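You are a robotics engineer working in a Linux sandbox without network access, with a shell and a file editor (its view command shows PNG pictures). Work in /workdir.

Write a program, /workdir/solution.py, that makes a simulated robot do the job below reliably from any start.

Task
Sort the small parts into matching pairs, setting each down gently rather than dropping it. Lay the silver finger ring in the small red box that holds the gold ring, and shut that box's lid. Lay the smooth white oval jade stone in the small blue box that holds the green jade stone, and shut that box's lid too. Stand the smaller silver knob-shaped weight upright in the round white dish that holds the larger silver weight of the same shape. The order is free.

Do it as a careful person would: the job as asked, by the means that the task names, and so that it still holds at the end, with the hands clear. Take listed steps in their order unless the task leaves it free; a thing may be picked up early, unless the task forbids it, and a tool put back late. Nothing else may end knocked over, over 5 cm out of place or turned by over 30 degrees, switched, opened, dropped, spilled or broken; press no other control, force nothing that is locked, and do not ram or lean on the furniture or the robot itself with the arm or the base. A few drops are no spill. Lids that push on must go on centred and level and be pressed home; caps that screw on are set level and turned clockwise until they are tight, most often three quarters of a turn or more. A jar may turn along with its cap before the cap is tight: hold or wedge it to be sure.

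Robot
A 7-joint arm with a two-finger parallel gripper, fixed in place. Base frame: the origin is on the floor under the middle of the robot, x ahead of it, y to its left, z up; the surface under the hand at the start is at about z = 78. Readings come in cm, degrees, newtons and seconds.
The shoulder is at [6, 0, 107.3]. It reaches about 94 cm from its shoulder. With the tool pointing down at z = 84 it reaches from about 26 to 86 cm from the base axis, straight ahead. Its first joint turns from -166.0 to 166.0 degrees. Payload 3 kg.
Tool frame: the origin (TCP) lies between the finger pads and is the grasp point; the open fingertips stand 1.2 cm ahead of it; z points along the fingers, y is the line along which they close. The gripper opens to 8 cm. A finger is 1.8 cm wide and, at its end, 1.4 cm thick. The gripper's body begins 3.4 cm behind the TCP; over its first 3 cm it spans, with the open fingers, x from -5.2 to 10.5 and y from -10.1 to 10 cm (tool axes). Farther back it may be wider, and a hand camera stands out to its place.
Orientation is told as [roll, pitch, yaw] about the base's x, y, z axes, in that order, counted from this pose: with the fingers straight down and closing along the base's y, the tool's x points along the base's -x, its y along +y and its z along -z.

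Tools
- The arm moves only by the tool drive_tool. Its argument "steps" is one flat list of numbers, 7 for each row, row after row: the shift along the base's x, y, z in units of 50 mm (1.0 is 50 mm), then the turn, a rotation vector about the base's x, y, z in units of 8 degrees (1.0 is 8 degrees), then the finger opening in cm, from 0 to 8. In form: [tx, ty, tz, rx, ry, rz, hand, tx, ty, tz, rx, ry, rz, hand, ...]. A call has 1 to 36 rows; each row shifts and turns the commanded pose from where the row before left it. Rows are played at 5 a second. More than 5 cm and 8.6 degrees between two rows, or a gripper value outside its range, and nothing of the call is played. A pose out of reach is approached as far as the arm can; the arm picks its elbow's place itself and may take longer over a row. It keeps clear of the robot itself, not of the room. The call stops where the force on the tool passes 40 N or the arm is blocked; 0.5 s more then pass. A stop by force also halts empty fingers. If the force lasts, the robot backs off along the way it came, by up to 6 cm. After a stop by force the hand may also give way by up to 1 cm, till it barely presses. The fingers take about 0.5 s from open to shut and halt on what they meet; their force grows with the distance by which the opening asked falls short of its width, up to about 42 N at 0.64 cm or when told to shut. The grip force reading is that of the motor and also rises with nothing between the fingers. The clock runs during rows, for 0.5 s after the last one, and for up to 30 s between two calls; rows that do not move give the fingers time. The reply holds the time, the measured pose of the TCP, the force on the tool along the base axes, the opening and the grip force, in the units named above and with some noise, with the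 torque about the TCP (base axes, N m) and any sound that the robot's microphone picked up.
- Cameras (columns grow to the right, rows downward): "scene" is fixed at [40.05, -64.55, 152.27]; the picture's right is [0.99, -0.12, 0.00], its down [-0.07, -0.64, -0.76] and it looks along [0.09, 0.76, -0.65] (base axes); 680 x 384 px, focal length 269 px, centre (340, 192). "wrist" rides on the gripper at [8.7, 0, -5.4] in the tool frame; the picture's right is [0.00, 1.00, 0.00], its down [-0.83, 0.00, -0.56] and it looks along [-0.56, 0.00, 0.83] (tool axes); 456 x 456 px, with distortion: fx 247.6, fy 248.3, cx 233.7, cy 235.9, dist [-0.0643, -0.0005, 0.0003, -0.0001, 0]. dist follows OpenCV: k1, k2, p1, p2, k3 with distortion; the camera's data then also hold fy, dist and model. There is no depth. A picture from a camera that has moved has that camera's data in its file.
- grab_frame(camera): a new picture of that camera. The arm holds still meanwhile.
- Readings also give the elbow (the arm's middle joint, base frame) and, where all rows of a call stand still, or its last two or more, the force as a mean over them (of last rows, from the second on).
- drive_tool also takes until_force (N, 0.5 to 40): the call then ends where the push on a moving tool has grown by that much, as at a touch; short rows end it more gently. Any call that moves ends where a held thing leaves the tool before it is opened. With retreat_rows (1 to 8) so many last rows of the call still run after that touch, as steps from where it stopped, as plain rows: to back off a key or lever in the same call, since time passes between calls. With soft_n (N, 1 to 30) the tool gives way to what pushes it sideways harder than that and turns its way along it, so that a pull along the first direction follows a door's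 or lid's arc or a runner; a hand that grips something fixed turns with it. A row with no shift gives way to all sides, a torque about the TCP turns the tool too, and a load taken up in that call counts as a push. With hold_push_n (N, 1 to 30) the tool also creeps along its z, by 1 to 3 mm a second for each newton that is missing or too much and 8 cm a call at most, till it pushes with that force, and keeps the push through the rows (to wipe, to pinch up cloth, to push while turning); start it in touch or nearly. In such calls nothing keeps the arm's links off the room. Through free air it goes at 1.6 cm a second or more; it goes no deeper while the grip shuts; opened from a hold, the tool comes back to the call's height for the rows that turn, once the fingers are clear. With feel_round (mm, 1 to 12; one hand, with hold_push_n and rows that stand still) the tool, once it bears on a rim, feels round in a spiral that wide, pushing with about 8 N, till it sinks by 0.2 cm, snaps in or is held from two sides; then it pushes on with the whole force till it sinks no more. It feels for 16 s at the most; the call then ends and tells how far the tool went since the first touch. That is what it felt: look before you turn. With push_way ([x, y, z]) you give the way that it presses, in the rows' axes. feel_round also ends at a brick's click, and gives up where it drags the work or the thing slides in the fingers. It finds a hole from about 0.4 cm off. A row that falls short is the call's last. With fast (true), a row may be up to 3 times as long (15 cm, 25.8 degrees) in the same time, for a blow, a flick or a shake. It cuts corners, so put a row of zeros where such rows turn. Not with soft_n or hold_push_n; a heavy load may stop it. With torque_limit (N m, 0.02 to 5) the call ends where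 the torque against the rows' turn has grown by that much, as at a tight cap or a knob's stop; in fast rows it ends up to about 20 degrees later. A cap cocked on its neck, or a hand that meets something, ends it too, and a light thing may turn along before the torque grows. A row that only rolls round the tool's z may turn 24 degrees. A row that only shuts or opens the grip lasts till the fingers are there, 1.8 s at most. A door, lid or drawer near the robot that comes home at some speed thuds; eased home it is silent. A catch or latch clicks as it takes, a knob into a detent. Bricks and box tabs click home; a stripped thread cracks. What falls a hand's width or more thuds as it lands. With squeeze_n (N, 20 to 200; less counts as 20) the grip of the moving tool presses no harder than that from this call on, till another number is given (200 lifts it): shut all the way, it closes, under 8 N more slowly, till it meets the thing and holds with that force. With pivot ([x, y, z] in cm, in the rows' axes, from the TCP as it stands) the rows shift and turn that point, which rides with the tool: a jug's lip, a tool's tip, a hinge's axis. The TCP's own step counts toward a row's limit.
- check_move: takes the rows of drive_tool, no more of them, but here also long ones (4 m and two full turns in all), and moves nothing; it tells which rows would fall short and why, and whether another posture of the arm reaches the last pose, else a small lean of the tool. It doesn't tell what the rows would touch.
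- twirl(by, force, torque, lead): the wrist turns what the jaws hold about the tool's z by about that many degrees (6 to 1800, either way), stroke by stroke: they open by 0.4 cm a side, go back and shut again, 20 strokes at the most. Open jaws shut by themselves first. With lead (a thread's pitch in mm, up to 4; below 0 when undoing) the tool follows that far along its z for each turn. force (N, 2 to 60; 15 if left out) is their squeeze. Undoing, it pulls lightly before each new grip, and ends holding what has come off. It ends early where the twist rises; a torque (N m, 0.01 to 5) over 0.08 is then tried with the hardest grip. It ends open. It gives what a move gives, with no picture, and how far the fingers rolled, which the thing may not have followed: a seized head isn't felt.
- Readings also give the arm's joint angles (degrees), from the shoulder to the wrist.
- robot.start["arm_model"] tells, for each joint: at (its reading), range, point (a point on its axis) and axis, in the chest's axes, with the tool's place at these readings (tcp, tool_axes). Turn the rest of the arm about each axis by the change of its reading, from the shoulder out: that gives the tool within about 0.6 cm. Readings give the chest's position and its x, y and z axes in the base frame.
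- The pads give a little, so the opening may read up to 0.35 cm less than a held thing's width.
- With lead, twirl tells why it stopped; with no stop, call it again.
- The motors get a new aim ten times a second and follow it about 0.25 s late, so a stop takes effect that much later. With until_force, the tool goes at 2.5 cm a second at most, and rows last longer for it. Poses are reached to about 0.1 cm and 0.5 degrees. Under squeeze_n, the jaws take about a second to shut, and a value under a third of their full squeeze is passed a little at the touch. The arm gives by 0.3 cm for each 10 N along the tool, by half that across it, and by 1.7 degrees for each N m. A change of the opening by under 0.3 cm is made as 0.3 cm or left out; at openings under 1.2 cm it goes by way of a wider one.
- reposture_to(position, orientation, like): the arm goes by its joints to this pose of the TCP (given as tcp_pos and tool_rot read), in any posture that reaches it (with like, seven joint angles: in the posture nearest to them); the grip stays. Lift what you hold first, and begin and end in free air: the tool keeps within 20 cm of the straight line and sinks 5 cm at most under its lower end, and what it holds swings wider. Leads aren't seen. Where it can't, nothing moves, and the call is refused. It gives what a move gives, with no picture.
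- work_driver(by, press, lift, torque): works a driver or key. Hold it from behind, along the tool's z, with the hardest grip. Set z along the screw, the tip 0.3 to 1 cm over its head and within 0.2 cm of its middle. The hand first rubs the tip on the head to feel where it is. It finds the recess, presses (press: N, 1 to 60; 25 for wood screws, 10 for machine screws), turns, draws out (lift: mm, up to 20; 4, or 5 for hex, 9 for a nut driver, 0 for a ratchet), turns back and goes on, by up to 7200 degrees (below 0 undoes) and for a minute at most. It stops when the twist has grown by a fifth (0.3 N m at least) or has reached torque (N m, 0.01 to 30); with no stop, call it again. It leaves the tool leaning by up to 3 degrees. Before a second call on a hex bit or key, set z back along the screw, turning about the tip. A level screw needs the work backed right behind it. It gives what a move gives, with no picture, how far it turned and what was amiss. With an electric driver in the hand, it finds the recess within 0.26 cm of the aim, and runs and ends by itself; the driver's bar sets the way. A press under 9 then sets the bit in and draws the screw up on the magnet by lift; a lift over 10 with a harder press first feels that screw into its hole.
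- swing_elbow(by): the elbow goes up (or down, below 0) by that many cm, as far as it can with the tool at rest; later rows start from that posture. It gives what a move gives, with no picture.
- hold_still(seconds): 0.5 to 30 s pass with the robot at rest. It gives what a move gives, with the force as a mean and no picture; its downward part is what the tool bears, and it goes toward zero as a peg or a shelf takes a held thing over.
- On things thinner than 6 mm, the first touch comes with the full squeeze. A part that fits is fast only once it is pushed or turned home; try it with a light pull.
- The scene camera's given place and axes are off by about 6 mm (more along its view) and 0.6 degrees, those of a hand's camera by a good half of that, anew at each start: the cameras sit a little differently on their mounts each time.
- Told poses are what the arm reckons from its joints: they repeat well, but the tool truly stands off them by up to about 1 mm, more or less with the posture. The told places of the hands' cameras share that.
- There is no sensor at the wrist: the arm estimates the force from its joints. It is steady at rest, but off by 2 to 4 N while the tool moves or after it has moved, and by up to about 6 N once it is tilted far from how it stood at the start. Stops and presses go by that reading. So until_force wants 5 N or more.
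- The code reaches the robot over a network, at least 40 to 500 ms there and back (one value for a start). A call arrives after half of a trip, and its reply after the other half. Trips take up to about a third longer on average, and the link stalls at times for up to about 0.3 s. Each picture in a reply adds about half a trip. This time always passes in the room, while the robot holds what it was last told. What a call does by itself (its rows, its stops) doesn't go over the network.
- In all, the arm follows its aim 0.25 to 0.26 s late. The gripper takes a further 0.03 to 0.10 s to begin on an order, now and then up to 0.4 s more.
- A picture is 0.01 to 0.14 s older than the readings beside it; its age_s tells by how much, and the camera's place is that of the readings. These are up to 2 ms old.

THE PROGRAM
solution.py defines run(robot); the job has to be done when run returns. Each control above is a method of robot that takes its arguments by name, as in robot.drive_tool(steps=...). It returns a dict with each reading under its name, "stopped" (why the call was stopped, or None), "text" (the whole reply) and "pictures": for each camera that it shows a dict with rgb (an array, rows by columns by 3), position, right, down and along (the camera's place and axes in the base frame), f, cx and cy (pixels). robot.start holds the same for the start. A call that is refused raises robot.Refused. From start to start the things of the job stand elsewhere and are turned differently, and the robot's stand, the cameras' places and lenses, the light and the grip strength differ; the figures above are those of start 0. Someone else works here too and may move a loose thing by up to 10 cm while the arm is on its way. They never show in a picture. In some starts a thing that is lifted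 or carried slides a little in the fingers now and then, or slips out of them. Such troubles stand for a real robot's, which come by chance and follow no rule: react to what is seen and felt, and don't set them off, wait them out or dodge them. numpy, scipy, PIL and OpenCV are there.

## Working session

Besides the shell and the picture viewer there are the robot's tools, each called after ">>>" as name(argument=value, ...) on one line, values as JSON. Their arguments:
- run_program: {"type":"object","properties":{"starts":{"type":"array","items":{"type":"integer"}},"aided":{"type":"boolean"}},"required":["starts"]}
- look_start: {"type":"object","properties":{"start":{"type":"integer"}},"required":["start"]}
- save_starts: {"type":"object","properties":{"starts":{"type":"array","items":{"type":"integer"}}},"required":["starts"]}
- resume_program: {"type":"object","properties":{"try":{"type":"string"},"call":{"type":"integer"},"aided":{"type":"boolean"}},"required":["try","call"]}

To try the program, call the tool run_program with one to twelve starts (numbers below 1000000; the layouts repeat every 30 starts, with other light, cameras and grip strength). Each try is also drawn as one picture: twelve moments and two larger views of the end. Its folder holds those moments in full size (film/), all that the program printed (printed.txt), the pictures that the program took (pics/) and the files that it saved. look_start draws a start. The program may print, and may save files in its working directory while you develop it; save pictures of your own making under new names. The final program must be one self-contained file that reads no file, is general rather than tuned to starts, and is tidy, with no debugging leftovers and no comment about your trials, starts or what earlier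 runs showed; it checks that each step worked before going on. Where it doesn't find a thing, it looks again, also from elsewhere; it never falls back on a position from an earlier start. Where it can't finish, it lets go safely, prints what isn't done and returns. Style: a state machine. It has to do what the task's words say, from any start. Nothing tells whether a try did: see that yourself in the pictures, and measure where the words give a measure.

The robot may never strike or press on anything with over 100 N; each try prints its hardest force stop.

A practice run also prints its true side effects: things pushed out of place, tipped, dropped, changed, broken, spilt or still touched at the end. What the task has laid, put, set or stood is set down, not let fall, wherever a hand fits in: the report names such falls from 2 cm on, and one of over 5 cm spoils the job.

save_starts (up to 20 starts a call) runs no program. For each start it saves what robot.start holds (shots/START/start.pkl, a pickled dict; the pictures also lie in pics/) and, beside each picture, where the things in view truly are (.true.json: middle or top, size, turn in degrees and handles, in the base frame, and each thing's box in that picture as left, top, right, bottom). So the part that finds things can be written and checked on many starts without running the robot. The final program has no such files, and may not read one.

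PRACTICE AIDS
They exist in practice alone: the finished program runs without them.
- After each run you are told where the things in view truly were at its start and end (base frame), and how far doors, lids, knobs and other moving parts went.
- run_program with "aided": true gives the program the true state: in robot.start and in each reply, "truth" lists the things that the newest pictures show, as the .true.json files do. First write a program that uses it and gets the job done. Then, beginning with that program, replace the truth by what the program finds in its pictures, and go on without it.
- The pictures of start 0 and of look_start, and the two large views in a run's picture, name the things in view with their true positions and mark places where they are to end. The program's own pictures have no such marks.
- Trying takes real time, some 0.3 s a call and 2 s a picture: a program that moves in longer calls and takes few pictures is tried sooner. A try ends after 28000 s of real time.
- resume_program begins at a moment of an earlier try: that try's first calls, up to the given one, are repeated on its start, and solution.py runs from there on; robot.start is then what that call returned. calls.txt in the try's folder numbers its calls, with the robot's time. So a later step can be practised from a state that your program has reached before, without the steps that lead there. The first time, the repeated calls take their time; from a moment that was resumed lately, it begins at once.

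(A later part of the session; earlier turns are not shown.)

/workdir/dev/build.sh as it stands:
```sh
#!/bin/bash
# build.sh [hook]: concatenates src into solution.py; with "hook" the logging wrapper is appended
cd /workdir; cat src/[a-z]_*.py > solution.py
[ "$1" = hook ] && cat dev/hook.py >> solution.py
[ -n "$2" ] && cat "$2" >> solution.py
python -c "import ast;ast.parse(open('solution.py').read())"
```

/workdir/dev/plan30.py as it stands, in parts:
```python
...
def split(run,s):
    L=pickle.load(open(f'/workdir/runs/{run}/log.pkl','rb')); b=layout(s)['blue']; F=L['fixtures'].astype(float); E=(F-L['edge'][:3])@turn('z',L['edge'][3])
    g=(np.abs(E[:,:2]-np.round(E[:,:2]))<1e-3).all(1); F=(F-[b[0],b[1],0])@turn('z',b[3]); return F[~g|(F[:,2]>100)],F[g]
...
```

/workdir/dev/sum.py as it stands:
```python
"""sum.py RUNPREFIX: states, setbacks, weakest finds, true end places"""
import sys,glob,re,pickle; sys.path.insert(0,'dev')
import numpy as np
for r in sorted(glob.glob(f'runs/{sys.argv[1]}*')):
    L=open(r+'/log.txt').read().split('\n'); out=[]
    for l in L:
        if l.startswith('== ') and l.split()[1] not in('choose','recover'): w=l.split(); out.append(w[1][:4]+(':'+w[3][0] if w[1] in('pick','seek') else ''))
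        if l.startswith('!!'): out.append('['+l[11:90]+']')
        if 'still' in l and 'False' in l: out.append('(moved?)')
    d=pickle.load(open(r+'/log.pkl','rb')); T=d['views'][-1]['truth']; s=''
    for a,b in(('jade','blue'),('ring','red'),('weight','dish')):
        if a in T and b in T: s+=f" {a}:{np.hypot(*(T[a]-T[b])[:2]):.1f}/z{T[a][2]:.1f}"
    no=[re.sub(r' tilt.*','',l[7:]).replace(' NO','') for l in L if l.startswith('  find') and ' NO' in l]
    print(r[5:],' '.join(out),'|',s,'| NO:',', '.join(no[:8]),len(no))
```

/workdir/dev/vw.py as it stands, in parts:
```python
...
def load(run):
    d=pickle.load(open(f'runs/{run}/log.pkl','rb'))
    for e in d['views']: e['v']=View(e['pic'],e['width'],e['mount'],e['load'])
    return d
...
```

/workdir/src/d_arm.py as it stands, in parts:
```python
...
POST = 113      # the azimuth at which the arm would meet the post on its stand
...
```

>>> save_starts(starts=[1011,1041,1071,1101,1018,1048,1078,1108,993,1023,1053,1083,1004,1034,1064,1094,1010,1040,1070,1100])

```text
shots/1011: start.pkl, pics/000_scene.true.json, pics/000_wrist.true.json
shots/1041: start.pkl, pics/000_scene.true.json, pics/000_wrist.true.json
shots/1071: start.pkl, pics/000_scene.true.json, pics/000_wrist.true.json
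shots/1101: start.pkl, pics/000_scene.true.json, pics/000_wrist.true.json
shots/1018: start.pkl, pics/000_scene.true.json, pics/000_wrist.true.json
shots/1048: start.pkl, pics/000_scene.true.json, pics/000_wrist.true.json
shots/1078: start.pkl, pics/000_scene.true.json, pics/000_wrist.true.json
shots/1108: start.pkl, pics/000_scene.true.json, pics/000_wrist.true.json
shots/993: start.pkl, pics/000_scene.true.json, pics/000_wrist.true.json
shots/1023: start.pkl, pics/000_scene.true.json, pics/000_wrist.true.json
shots/1053: start.pkl, pics/000_scene.true.json, pics/000_wrist.true.json
shots/1083: start.pkl, pics/000_scene.true.json, pics/000_wrist.true.json
shots/1004: start.pkl, pics/000_scene.true.json, pics/000_wrist.true.json
shots/1034: start.pkl, pics/000_scene.true.json, pics/000_wrist.true.json
shots/1064: start.pkl, pics/000_scene.true.json, pics/000_wrist.true.json
shots/1094: start.pkl, pics/000_scene.true.json, pics/000_wrist.true.json
shots/1010: start.pkl, pics/000_scene.true.json, pics/000_wrist.true.json
shots/1040: start.pkl, pics/000_scene.true.json, pics/000_wrist.true.json
shots/1070: start.pkl, pics/000_scene.true.json, pics/000_wrist.true.json
shots/1100: start.pkl, pics/000_scene.true.json, pics/000_wrist.true.json
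```

>>> save_starts(starts=[1002,1032,1062,1006,1036,1066,1014,1044,999,1029,994,1024,990,1020,1005,1035,1019,1049,991,1021])

```text
shots/1002: start.pkl, pics/000_scene.true.json, pics/000_wrist.true.json
shots/1032: start.pkl, pics/000_scene.true.json, pics/000_wrist.true.json
shots/1062: start.pkl, pics/000_scene.true.json, pics/000_wrist.true.json
shots/1006: start.pkl, pics/000_scene.true.json, pics/000_wrist.true.json
shots/1036: start.pkl, pics/000_scene.true.json, pics/000_wrist.true.json
shots/1066: start.pkl, pics/000_scene.true.json, pics/000_wrist.true.json
shots/1014: start.pkl, pics/000_scene.true.json, pics/000_wrist.true.json
shots/1044: start.pkl, pics/000_scene.true.json, pics/000_wrist.true.json
shots/999: start.pkl, pics/000_scene.true.json, pics/000_wrist.true.json
shots/1029: start.pkl, pics/000_scene.true.json, pics/000_wrist.true.json
shots/994: start.pkl, pics/000_scene.true.json, pics/000_wrist.true.json
shots/1024: start.pkl, pics/000_scene.true.json, pics/000_wrist.true.json
shots/990: start.pkl, pics/000_scene.true.json, pics/000_wrist.true.json
shots/1020: start.pkl, pics/000_scene.true.json, pics/000_wrist.true.json
shots/1005: start.pkl, pics/000_scene.true.json, pics/000_wrist.true.json
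shots/1035: start.pkl, pics/000_scene.true.json, pics/000_wrist.true.json
shots/1019: start.pkl, pics/000_scene.true.json, pics/000_wrist.true.json
shots/1049: start.pkl, pics/000_scene.true.json, pics/000_wrist.true.json
shots/991: start.pkl, pics/000_scene.true.json, pics/000_wrist.true.json
shots/1021: start.pkl, pics/000_scene.true.json, pics/000_wrist.true.json
```

```bash
cd /workdir && python - <<'E'
import pickle,glob,numpy as np
yaw={3:-90,14:-90,12:-45,16:-45,20:-45,24:-45}
rows=[]
for f in glob.glob('shots/*/start.pkl'):
    n=int(f.split('/')[1]); s=pickle.load(open(f,'rb')); p=np.array(s['tcp_pos']); az=np.degrees(np.arctan2(p[1],p[0]-6))
    rows.append((round(az-90-yaw.get(n%30,0)),round(az),n,n%30,round(np.hypot(p[0]-6,p[1])),round(p[2]),np.round(s['joint angles']).astype(int).tolist()))
rows.sort()
for r in rows[:7]+rows[-9:]: print(r)
print(len(rows),'r',min(r[4] for r in rows),max(r[4] for r in rows),'z',min(r[5] for r in rows),max(r[5] for r in rows),'q3',sorted((r[6][2],r[2]) for r in rows)[:3],sorted((r[6][2],r[2]) for r in rows)[-3:])
E
```

```text
(-76, -76, 3, 3, 54, 106, [-76, 0, 0, 121, 0, 59, -76])
(-73, -73, 1004, 14, 39, 108, [-72, -29, -1, 146, -1, 64, -72])
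(-73, -28, 1100, 20, 37, 110, [-26, -34, -2, 147, -1, 67, -27])
(-71, 19, 21, 21, 35, 113, [17, -37, 2, 146, 1, 72, 18])
(-71, 19, 28, 28, 35, 104, [23, -33, -4, 155, -2, 58, 21])
(-69, -24, 1036, 16, 43, 108, [-9, -22, -13, 139, -6, 62, -19])
(-69, 21, 367, 7, 47, 103, [21, -10, 0, 137, 0, 53, 21])
(18, 108, 337, 7, 50, 112, [57, -15, 47, 122, 12, 68, 99])
(18, 108, 994, 4, 39, 102, [95, -23, 14, 151, 7, 52, 103])
(18, 108, 1048, 28, 43, 111, [82, -25, 24, 137, 11, 67, 99])
(20, 110, 19, 19, 51, 106, [56, -9, 52, 127, 8, 59, 104])
(21, 21, 1053, 3, 35, 110, [19, -36, 2, 148, 1, 68, 20])
(23, 68, 1032, 12, 42, 110, [67, -24, 1, 138, 0, 65, 68])
(24, 114, 247, 7, 43, 105, [115, -19, 0, 142, 0, 57, 114])
(25, 70, 1010, 20, 35, 112, [70, -37, 1, 146, 0, 70, 70])
(28, 73, 1062, 12, 46, 102, [73, -10, 0, 139, 0, 52, 73])
90 r 32 56 z 102 113 q3 [(-49, 14), (-47, 1094), (-46, 1023)] [(40, 15), (47, 337), (52, 19)]
```

```bash
cd /workdir && dev/build.sh hook
```

```text
(no output)
```

>>> run_program(starts=[247,1004,1100,367,994,1062], aided=true)

```text
start 247: the program ran to its end; ended at 397 s after 173 calls; force stops 0; side effects: none; picture: runs/037_start247/film.png
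truly, at the start (base frame, cm): ring middle [17.8, 50.0, 78.4], turned 95.0 degrees; stone box middle [13.9, 62.3, 79.3], turned 8.0 degrees; red box lid middle [13.1, 67.6, 84.5], turned to 105.0 degrees (shut 0.0, open 105.0); jade stone middle [25.4, 76.3, 78.9], turned 148.0 degrees; stone box middle [42.0, 54.0, 79.3], turned 0.0 degrees; blue box lid middle [42.0, 59.3, 84.5], turned to 105.0 degrees (shut 0.0, open 105.0); test weight middle [55.8, 43.8, 79.6], turned -153.0 degrees; gel dish top [60.0, 54.0, 78.4], turned 0.0 degrees; focus knob middle [-14.8, 63.5, 97.7], turned to -0.8 degrees (shut -90.0, open 180.0); zoom knob middle [-9.9, 65.9, 111.9], turned to 0.0 degrees (shut 0.0, open 180.0); microscope lamp switch middle [-7.8, 59.4, 81.5], turned to -12.0 degrees (shut -12.0, open 12.0); microscope head middle [-16.1, 70.2, 112.2], slid to -0.0 (shut -0.6, open 1.2); gem microscope middle [-13.7, 75.5, 91.1], turned 0.0 degrees; ring middle [12.7, 61.9, 78.8], turned 8.0 degrees
truly, at the end (base frame, cm): stone box middle [13.9, 62.4, 79.3], turned 9.0 degrees; red box lid middle [14.0, 61.9, 81.4], turned to -0.0 degrees (shut 0.0, open 105.0); blue box lid middle [42.0, 53.6, 81.4], turned to -0.0 degrees (shut 0.0, open 105.0); test weight middle [61.2, 53.9, 80.0], turned -89.0 degrees; gel dish top [60.0, 54.0, 78.4], turned 0.0 degrees; turquoise stone middle [43.0, 71.2, 78.8], turned 101.0 degrees; ruby stone middle [36.4, 70.6, 79.0], turned 54.0 degrees; reference mirror middle [50.0, 70.0, 79.0], turned 0.0 degrees; amethyst stone middle [31.4, 71.0, 79.1], turned 7.0 degrees; test weight middle [58.5, 54.0, 80.4], turned 0.0 degrees; sorting tray middle [34.0, 73.5, 78.6], turned 0.0 degrees; quartz stone middle [37.3, 75.7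, 79.0], turned -118.0 degrees; sapphire stone middle [42.5, 76.3, 78.9], turned -71.0 degrees; diamond tester power button middle [58.0, 70.5, 80.1], slid to -0.0 (shut 0.0, open 0.2); desiccant dish middle [60.0, 54.0, 80.0], turned 0.0 degrees; citrine stone middle [30.6, 75.8, 79.0], turned -165.0 degrees
truly, parts that move: red box lid turns from 0 (shut) to 105 (open) degrees: 105 at the start, -0 to 105 on the way, -0 at the end; blue box lid turns from 0 (shut) to 105 (open) degrees: 105 at the start, -0 to 105 on the way, -0 at the end; focus knob turns from -90 (shut) to 180 (open) degrees: -0.8 at the start, -0.8 to -0.8 on the way, -0.8 at the end; zoom knob turns from 0 (shut) to 180 (open) degrees: 0 at the start, 0 to 0 on the way, 0 at the end; microscope lamp switch turns from -12 (shut) to 12 (open) degrees: -12 at the start, -12 to -12 on the way, -12 at the end; microscope head slides from -6 (shut) to 12 (open) mm: -0 at the start, -0 to -0 on the way, -0 at the end; cabinet plus button slides from 0 (shut) to 2 (open) mm: -0 at the start, -0 to -0 on the way, -0 at the end; cabinet minus button slides from 0 (shut) to 2 (open) mm: -0 at the start, -0 to -0 on the way, -0 at the end

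start 1004: the program ran to its end; ended at 469 s after 216 calls; force stops 0; side effects: none; picture: runs/037_start1004/film.png
truly, at the start (base frame, cm): stone box middle [49.8, 1.1, 79.3], turned -63.0 degrees; red box lid middle [54.5, 3.5, 84.5], turned to 105.0 degrees (shut 0.0, open 105.0); jade stone middle [71.3, -20.4, 78.9], turned 58.0 degrees; stone box middle [49.0, -37.0, 79.3], turned -90.0 degrees; blue box lid middle [54.3, -37.0, 84.5], turned to 105.0 degrees (shut 0.0, open 105.0); test weight middle [57.2, -46.0, 79.6], turned -81.0 degrees; gel dish top [49.0, -55.0, 78.4], turned -90.0 degrees; jade stone middle [49.0, -36.0, 78.9], turned -90.0 degrees
truly, at the end (base frame, cm): stone box middle [49.6, 0.9, 79.3], turned -63.0 degrees; red box lid middle [49.1, 0.7, 81.4], turned to -0.0 degrees (shut 0.0, open 105.0); test weight middle [48.6, -56.0, 80.0], turned -84.0 degrees; gel dish top [49.0, -55.0, 78.4], turned -90.0 degrees; test weight middle [49.0, -53.5, 80.4], turned -90.0 degrees; desiccant dish middle [49.0, -55.0, 80.0], turned -90.0 degrees; diamond tester middle [65.5, -58.1, 79.0], turned -90.0 degrees; diamond tester power button middle [65.5, -53.0, 80.1], slid to -0.0 (shut 0.0, open 0.2); rubber stamp middle [66.0, -72.5, 81.9], turned -107.0 degrees; ink pad middle [66.8, -85.0, 78.8], turned -180.0 degrees; polishing cloth middle [79.9, -74.2, 78.1], its own corners [[72.8, -68.0, 78.1], [73.9, -80.8, 78.1], [86.6, -80.3, 78.1], [85.6, -67.5, 78.1]], 100% lying open
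truly, parts that move: red box lid turns from 0 (shut) to 105 (open) degrees: 105 at the start, -0 to 105 on the way, -0 at the end; blue box lid turns from 0 (shut) to 105 (open) degrees: 105 at the start, -0 to 105 on the way, -0 at the end; zoom knob turns from 0 (shut) to 180 (open) degrees: 0 at the start, 0 to 0 on the way, 0 at the end; focus knob turns from -90 (shut) to 180 (open) degrees: -0.8 at the start, -0.8 to -0.8 on the way, -0.8 at the end; microscope head slides from -6 (shut) to 12 (open) mm: -0 at the start, -0 to -0 on the way, -0 at the end; microscope lamp switch turns from -12 (shut) to 12 (open) degrees: -12 at the start, -12 to -12 on the way, -12 at the end; cabinet plus button slides from 0 (shut) to 2 (open) mm: -0 at the start, -0 to -0 on the way, -0 at the end; cabinet minus button slides from 0 (shut) to 2 (open) mm: -0 at the start, -0 to -0 on the way, -0 at the end

start 1100: the program ran to its end; ended at 400 s after 177 calls; force stops 0; side effects: none; picture: runs/037_start1100/film.png
truly, at the start (base frame, cm): ring middle [49.2, 38.0, 78.4], turned 158.0 degrees; stone box middle [45.2, 28.5, 79.3], turned 12.0 degrees; red box lid middle [44.1, 33.7, 84.5], turned to 105.0 degrees (shut 0.0, open 105.0); jade stone middle [72.0, 43.1, 78.9], turned 103.0 degrees; stone box middle [67.9, 15.6, 79.3], turned -45.0 degrees; blue box lid middle [71.6, 19.3, 84.5], turned to 105.0 degrees (shut 0.0, open 105.0); test weight middle [75.4, 17.1, 79.6], turned 61.0 degrees; gel dish top [80.6, 2.8, 78.4], turned -45.0 degrees
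truly, at the end (base frame, cm): stone box middle [45.3, 28.5, 79.3], turned 12.0 degrees; red box lid middle [45.5, 28.0, 81.4], turned to 0.0 degrees (shut 0.0, open 105.0); stone box middle [68.0, 15.6, 79.3], turned -45.0 degrees; blue box lid middle [67.7, 15.3, 81.4], turned to -0.0 degrees (shut 0.0, open 105.0); gel dish top [80.6, 2.8, 78.4], turned -45.0 degrees; microscope lamp switch middle [36.5, 54.6, 81.5], turned to -12.0 degrees (shut -12.0, open 12.0); test ticket middle [64.0, 47.0, 78.0], turned -42.0 degrees; amethyst stone middle [72.4, 35.0, 79.1], turned -38.0 degrees; gem microscope middle [43.7, 70.2, 91.1], turned -45.0 degrees; ruby stone middle [75.7, 31.3, 79.0], turned 9.0 degrees; citrine stone middle [75.3, 39.0, 79.0], turned 150.0 degrees; sorting tray middle [76.0, 35.0, 78.6], turned -45.0 degrees; quartz stone middle [80.0, 34.2, 79.0], turned -163.0 degrees; turquoise stone middle [80.7, 27.0, 78.8], turned 56.0 degrees; paper cup middle [63.3, 69.4, 81.5], turned -45.0 degrees
truly, parts that move: red box lid turns from 0 (shut) to 105 (open) degrees: 105 at the start, 0 to 105 on the way, 0 at the end; blue box lid turns from 0 (shut) to 105 (open) degrees: 105 at the start, -0 to 105 on the way, -0 at the end; focus knob turns from -90 (shut) to 180 (open) degrees: -0.8 at the start, -0.8 to -0.8 on the way, -0.8 at the end; microscope lamp switch turns from -12 (shut) to 12 (open) degrees: -12 at the start, -12 to -12 on the way, -12 at the end; cabinet plus button slides from 0 (shut) to 2 (open) mm: -0 at the start, -0 to -0 on the way, -0 at the end; cabinet minus button slides from 0 (shut) to 2 (open) mm: -0 at the start, -0 to -0 on the way, -0 at the end; cabinet drying button slides from 0 (shut) to 2 (open) mm: -0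 at the start, -0 to -0 on the way, -0 at the end; diamond tester power button slides from 0 (shut) to 2 (open) mm: -0 at the start, -0 to -0 on the way, -0 at the end

start 367: the program ran to its end; ended at 379 s after 176 calls; force stops 0; side effects: none; picture: runs/037_start367/film.png
truly, at the start (base frame, cm): stone box middle [13.9, 62.3, 79.3], turned 8.0 degrees; red box lid middle [13.1, 67.6, 84.5], turned to 105.0 degrees (shut 0.0, open 105.0); stone box middle [42.0, 54.0, 79.3], turned 0.0 degrees; blue box lid middle [42.0, 59.3, 84.5], turned to 105.0 degrees (shut 0.0, open 105.0); test weight middle [55.8, 43.8, 79.6], turned -153.0 degrees; gel dish top [60.0, 54.0, 78.4], turned 0.0 degrees; test weight middle [58.5, 54.0, 80.4], turned 0.0 degrees; desiccant dish middle [60.0, 54.0, 80.0], turned 0.0 degrees
truly, at the end (base frame, cm): stone box middle [14.0, 62.3, 79.3], turned 8.0 degrees; red box lid middle [14.1, 61.8, 81.4], turned to -0.0 degrees (shut 0.0, open 105.0); stone box middle [42.1, 54.1, 79.3], turned 0.0 degrees; blue box lid middle [42.1, 53.6, 81.4], turned to -0.0 degrees (shut 0.0, open 105.0); test weight middle [61.0, 54.0, 80.0], turned -63.0 degrees; gel dish top [60.0, 54.0, 78.4], turned 0.0 degrees; turquoise stone middle [43.0, 71.2, 78.8], turned 101.0 degrees; ruby stone middle [36.4, 70.6, 79.0], turned 54.0 degrees; reference mirror middle [50.0, 70.0, 79.0], turned 0.0 degrees; amethyst stone middle [31.5, 71.0, 79.1], turned 7.0 degrees; test weight middle [58.5, 54.0, 80.4], turned 0.0 degrees; sorting tray middle [34.0, 73.5, 78.6], turned 0.0 degrees; quartz stone middle [37.4, 75.7, 79.0], turned -118.0 degrees; sapphire stone middle [42.5, 76.3, 78.9], turned -71.0 degrees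; diamond tester power button middle [58.0, 70.5, 80.1], slid to -0.0 (shut 0.0, open 0.2); desiccant dish middle [60.0, 54.0, 80.0], turned 0.0 degrees
truly, parts that move: red box lid turns from 0 (shut) to 105 (open) degrees: 105 at the start, -0 to 105 on the way, -0 at the end; blue box lid turns from 0 (shut) to 105 (open) degrees: 105 at the start, -0 to 105 on the way, -0 at the end; focus knob turns from -90 (shut) to 180 (open) degrees: -0.8 at the start, -0.8 to -0.8 on the way, -0.8 at the end; microscope lamp switch turns from -12 (shut) to 12 (open) degrees: -12 at the start, -12 to -12 on the way, -12 at the end; cabinet plus button slides from 0 (shut) to 2 (open) mm: -0 at the start, -0 to -0 on the way, -0 at the end; cabinet minus button slides from 0 (shut) to 2 (open) mm: -0 at the start, -0 to -0 on the way, -0 at the end; cabinet drying button slides from 0 (shut) to 2 (open) mm: -0 at the start, -0 to -0 on the way, -0 at the end; diamond tester power button slides from 0 (shut) to 2 (open) mm: -0 at the start, -0 to -0 on the way, -0 at the end

start 994: the program ran to its end; ended at 370 s after 172 calls; force stops 0; side effects: none; picture: runs/037_start994/film.png
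truly, at the start (base frame, cm): ring middle [49.3, 53.3, 78.4], turned -63.0 degrees; stone box middle [8.6, 50.8, 79.3], turned -27.0 degrees; red box lid middle [11.1, 55.5, 84.5], turned to 105.0 degrees (shut 0.0, open 105.0); jade stone middle [25.4, 81.3, 78.9], turned 148.0 degrees; stone box middle [42.0, 59.0, 79.3], turned 0.0 degrees; blue box lid middle [42.0, 64.3, 84.5], turned to 105.0 degrees (shut 0.0, open 105.0); gel dish top [60.0, 59.0, 78.4], turned 0.0 degrees; ring middle [7.4, 51.2, 78.8], turned -27.0 degrees; focus knob middle [-14.8, 68.5, 97.7], turned to -0.8 degrees (shut -90.0, open 180.0); microscope lamp switch middle [-7.8, 64.4, 81.5], turned to -12.0 degrees (shut -12.0, open 12.0); zoom knob middle [-9.9, 70.9, 111.9], turned to 0.0 degrees (shut 0.0, open 180.0); microscope head middle [-16.1, 75.2, 112.2], slid to -0.0 (shut -0.6, open 1.2); gem microscope middle [-13.7, 80.5, 91.1], turned 0.0 degrees
truly, at the end (base frame, cm): stone box middle [8.5, 50.8, 79.3], turned -28.0 degrees; red box lid middle [8.3, 50.3, 81.4], turned to -0.0 degrees (shut 0.0, open 105.0); stone box middle [42.1, 59.1, 79.3], turned 0.0 degrees; blue box lid middle [42.1, 58.6, 81.4], turned to -0.0 degrees (shut 0.0, open 105.0); test weight middle [61.1, 58.6, 80.0], turned -131.0 degrees; gel dish top [60.0, 59.0, 78.4], turned 0.0 degrees; test weight middle [58.5, 59.0, 80.4], turned 0.0 degrees; desiccant dish middle [60.0, 59.0, 80.0], turned 0.0 degrees; diamond tester power button middle [58.0, 75.5, 80.1], slid to -0.0 (shut 0.0, open 0.2); reference mirror middle [50.0, 75.0, 79.0], turned 0.0 degrees; diamond tester middle [63.1, 75.5, 79.0], turned 0.0 degrees; turquoise stone middle [43.0, 76.2, 78.8], turned 101.0 degrees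; loupe middle [58.1, 82.3, 78.8], turned 12.0 degrees; ruby stone middle [36.4, 75.6, 79.0], turned 54.0 degrees; sapphire stone middle [42.5, 81.3, 78.9], turned -71.0 degrees; rubber stamp middle [77.5, 76.0, 81.9], turned -17.0 degrees
truly, parts that move: red box lid turns from 0 (shut) to 105 (open) degrees: 105 at the start, -0 to 105 on the way, -0 at the end; blue box lid turns from 0 (shut) to 105 (open) degrees: 105 at the start, -0 to 105 on the way, -0 at the end; focus knob turns from -90 (shut) to 180 (open) degrees: -0.8 at the start, -0.8 to -0.8 on the way, -0.8 at the end; microscope lamp switch turns from -12 (shut) to 12 (open) degrees: -12 at the start, -12 to -12 on the way, -12 at the end; zoom knob turns from 0 (shut) to 180 (open) degrees: 0 at the start, 0 to 0 on the way, 0 at the end; microscope head slides from -6 (shut) to 12 (open) mm: -0 at the start, -0 to -0 on the way, -0 at the end; cabinet plus button slides from 0 (shut) to 2 (open) mm: -0 at the start, -0 to -0 on the way, -0 at the end; cabinet minus button slides from 0 (shut) to 2 (open) mm: -0 at the start, -0 to -0 on the way, -0 at the end

start 1062: the program ran to its end; ended at 447 s after 175 calls; force stops 0; side effects: none; picture: runs/037_start1062/film.png
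truly, at the start (base frame, cm): stone box middle [36.9, 39.7, 79.3], turned -174.0 degrees; red box lid middle [37.5, 34.5, 84.5], turned to 105.0 degrees (shut 0.0, open 105.0); jade stone middle [68.4, 39.6, 78.9], turned 103.0 degrees; stone box middle [64.3, 12.0, 79.3], turned -45.0 degrees; blue box lid middle [68.1, 15.8, 84.5], turned to 105.0 degrees (shut 0.0, open 105.0); test weight middle [57.4, 16.8, 79.6], turned 9.0 degrees; focus knob middle [30.9, 58.9, 97.7], turned to -0.8 degrees (shut -90.0, open 180.0); zoom knob middle [36.1, 57.2, 111.9], turned to 0.0 degrees (shut 0.0, open 180.0); microscope lamp switch middle [33.0, 51.1, 81.5], turned to -12.0 degrees (shut -12.0, open 12.0); microscope head middle [34.7, 64.5, 112.2], slid to -0.0 (shut -0.6, open 1.2); ring middle [38.1, 40.1, 78.8], turned -174.0 degrees; gem microscope middle [40.2, 66.7, 91.1], turned -45.0 degrees
truly, at the end (base frame, cm): stone box middle [36.9, 39.7, 79.3], turned -175.0 degrees; red box lid middle [36.8, 40.2, 81.4], turned to -0.0 degrees (shut 0.0, open 105.0); stone box middle [64.4, 12.0, 79.3], turned -45.0 degrees; blue box lid middle [64.1, 11.7, 81.4], turned to -0.0 degrees (shut 0.0, open 105.0); test weight middle [77.1, -2.3, 80.0], turned 59.0 degrees; microscope lamp switch middle [33.0, 51.1, 81.5], turned to -12.0 degrees (shut -12.0, open 12.0); gem microscope middle [40.2, 66.7, 91.1], turned -45.0 degrees; microscope head middle [34.7, 64.5, 112.2], slid to -0.0 (shut -0.6, open 1.2); test ticket middle [60.5, 43.5, 78.0], turned -42.0 degrees; sorting tray middle [72.5, 31.5, 78.6], turned -45.0 degrees; paper cup middle [59.7, 65.9, 81.5], turned -45.0 degrees
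truly, parts that move: red box lid turns from 0 (shut) to 105 (open) degrees: 105 at the start, -0 to 105 on the way, -0 at the end; blue box lid turns from 0 (shut) to 105 (open) degrees: 105 at the start, -0 to 105 on the way, -0 at the end; focus knob turns from -90 (shut) to 180 (open) degrees: -0.8 at the start, -0.8 to -0.8 on the way, -0.8 at the end; zoom knob turns from 0 (shut) to 180 (open) degrees: 0 at the start, 0 to 0 on the way, 0 at the end; microscope lamp switch turns from -12 (shut) to 12 (open) degrees: -12 at the start, -12 to -12 on the way, -12 at the end; microscope head slides from -6 (shut) to 12 (open) mm: -0 at the start, -0 to -0 on the way, -0 at the end; cabinet plus button slides from 0 (shut) to 2 (open) mm: -0 at the start, -0 to -0 on the way, -0 at the end; cabinet minus button slides from 0 (shut) to 2 (open) mm: -0 at the start, -0 to -0 on the way, -0 at the end
```

```bash
cd /workdir && python dev/sum.py 037 | cut -c1-330
```

```text
037_start1004 surv pick:r plac veri shut pick:j plac veri shut pick:w (moved?) plac veri fini |  jade:1.2/z78.2 ring:1.5/z78.2 weight:1.1/z78.4 | NO: small weight 0.01 1
037_start1062 surv pick:j plac veri shut pick:w plac veri pick:r plac veri shut fini |  jade:1.0/z78.3 ring:0.9/z78.2 weight:1.6/z78.4 | NO:  0
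037_start1100 surv pick:j plac veri shut pick:w plac veri pick:r plac veri shut fini |  jade:1.4/z78.2 ring:0.8/z78.2 weight:1.3/z78.4 | NO: small weight 0.03 1
037_start247 surv pick:r plac veri shut pick:w plac veri pick:j plac veri shut fini |  jade:1.1/z78.2 ring:1.4/z78.1 weight:1.2/z78.4 | NO:  0
037_start367 surv pick:r plac veri shut pick:w plac veri pick:j plac veri shut fini |  jade:0.8/z78.2 ring:1.5/z78.4 weight:1.0/z78.4 | NO:  0
037_start994 surv pick:r plac veri shut pick:j plac veri shut pick:w plac veri fini |  jade:0.9/z78.2 ring:1.5/z78.4 weight:1.2/z78.4 | NO:  0
```

```bash
cd /workdir && cat dev/build.sh && dev/build.sh && wc -l solution.py && python -c "import ast;ast.parse(open('solution.py').read())" && grep -nE "open\(|pickle|truth|hook|\.save|imwrite|trial|start [0-9]" solution.py | head -20
```

```text
#!/bin/bash
# build.sh [hook]: concatenates src into solution.py; with "hook" the logging wrapper is appended
cd /workdir; cat src/[a-z]_*.py > solution.py
[ "$1" = hook ] && cat dev/hook.py >> solution.py
[ -n "$2" ] && cat "$2" >> solution.py
python -c "import ast;ast.parse(open('solution.py').read())"
1560 solution.py
```

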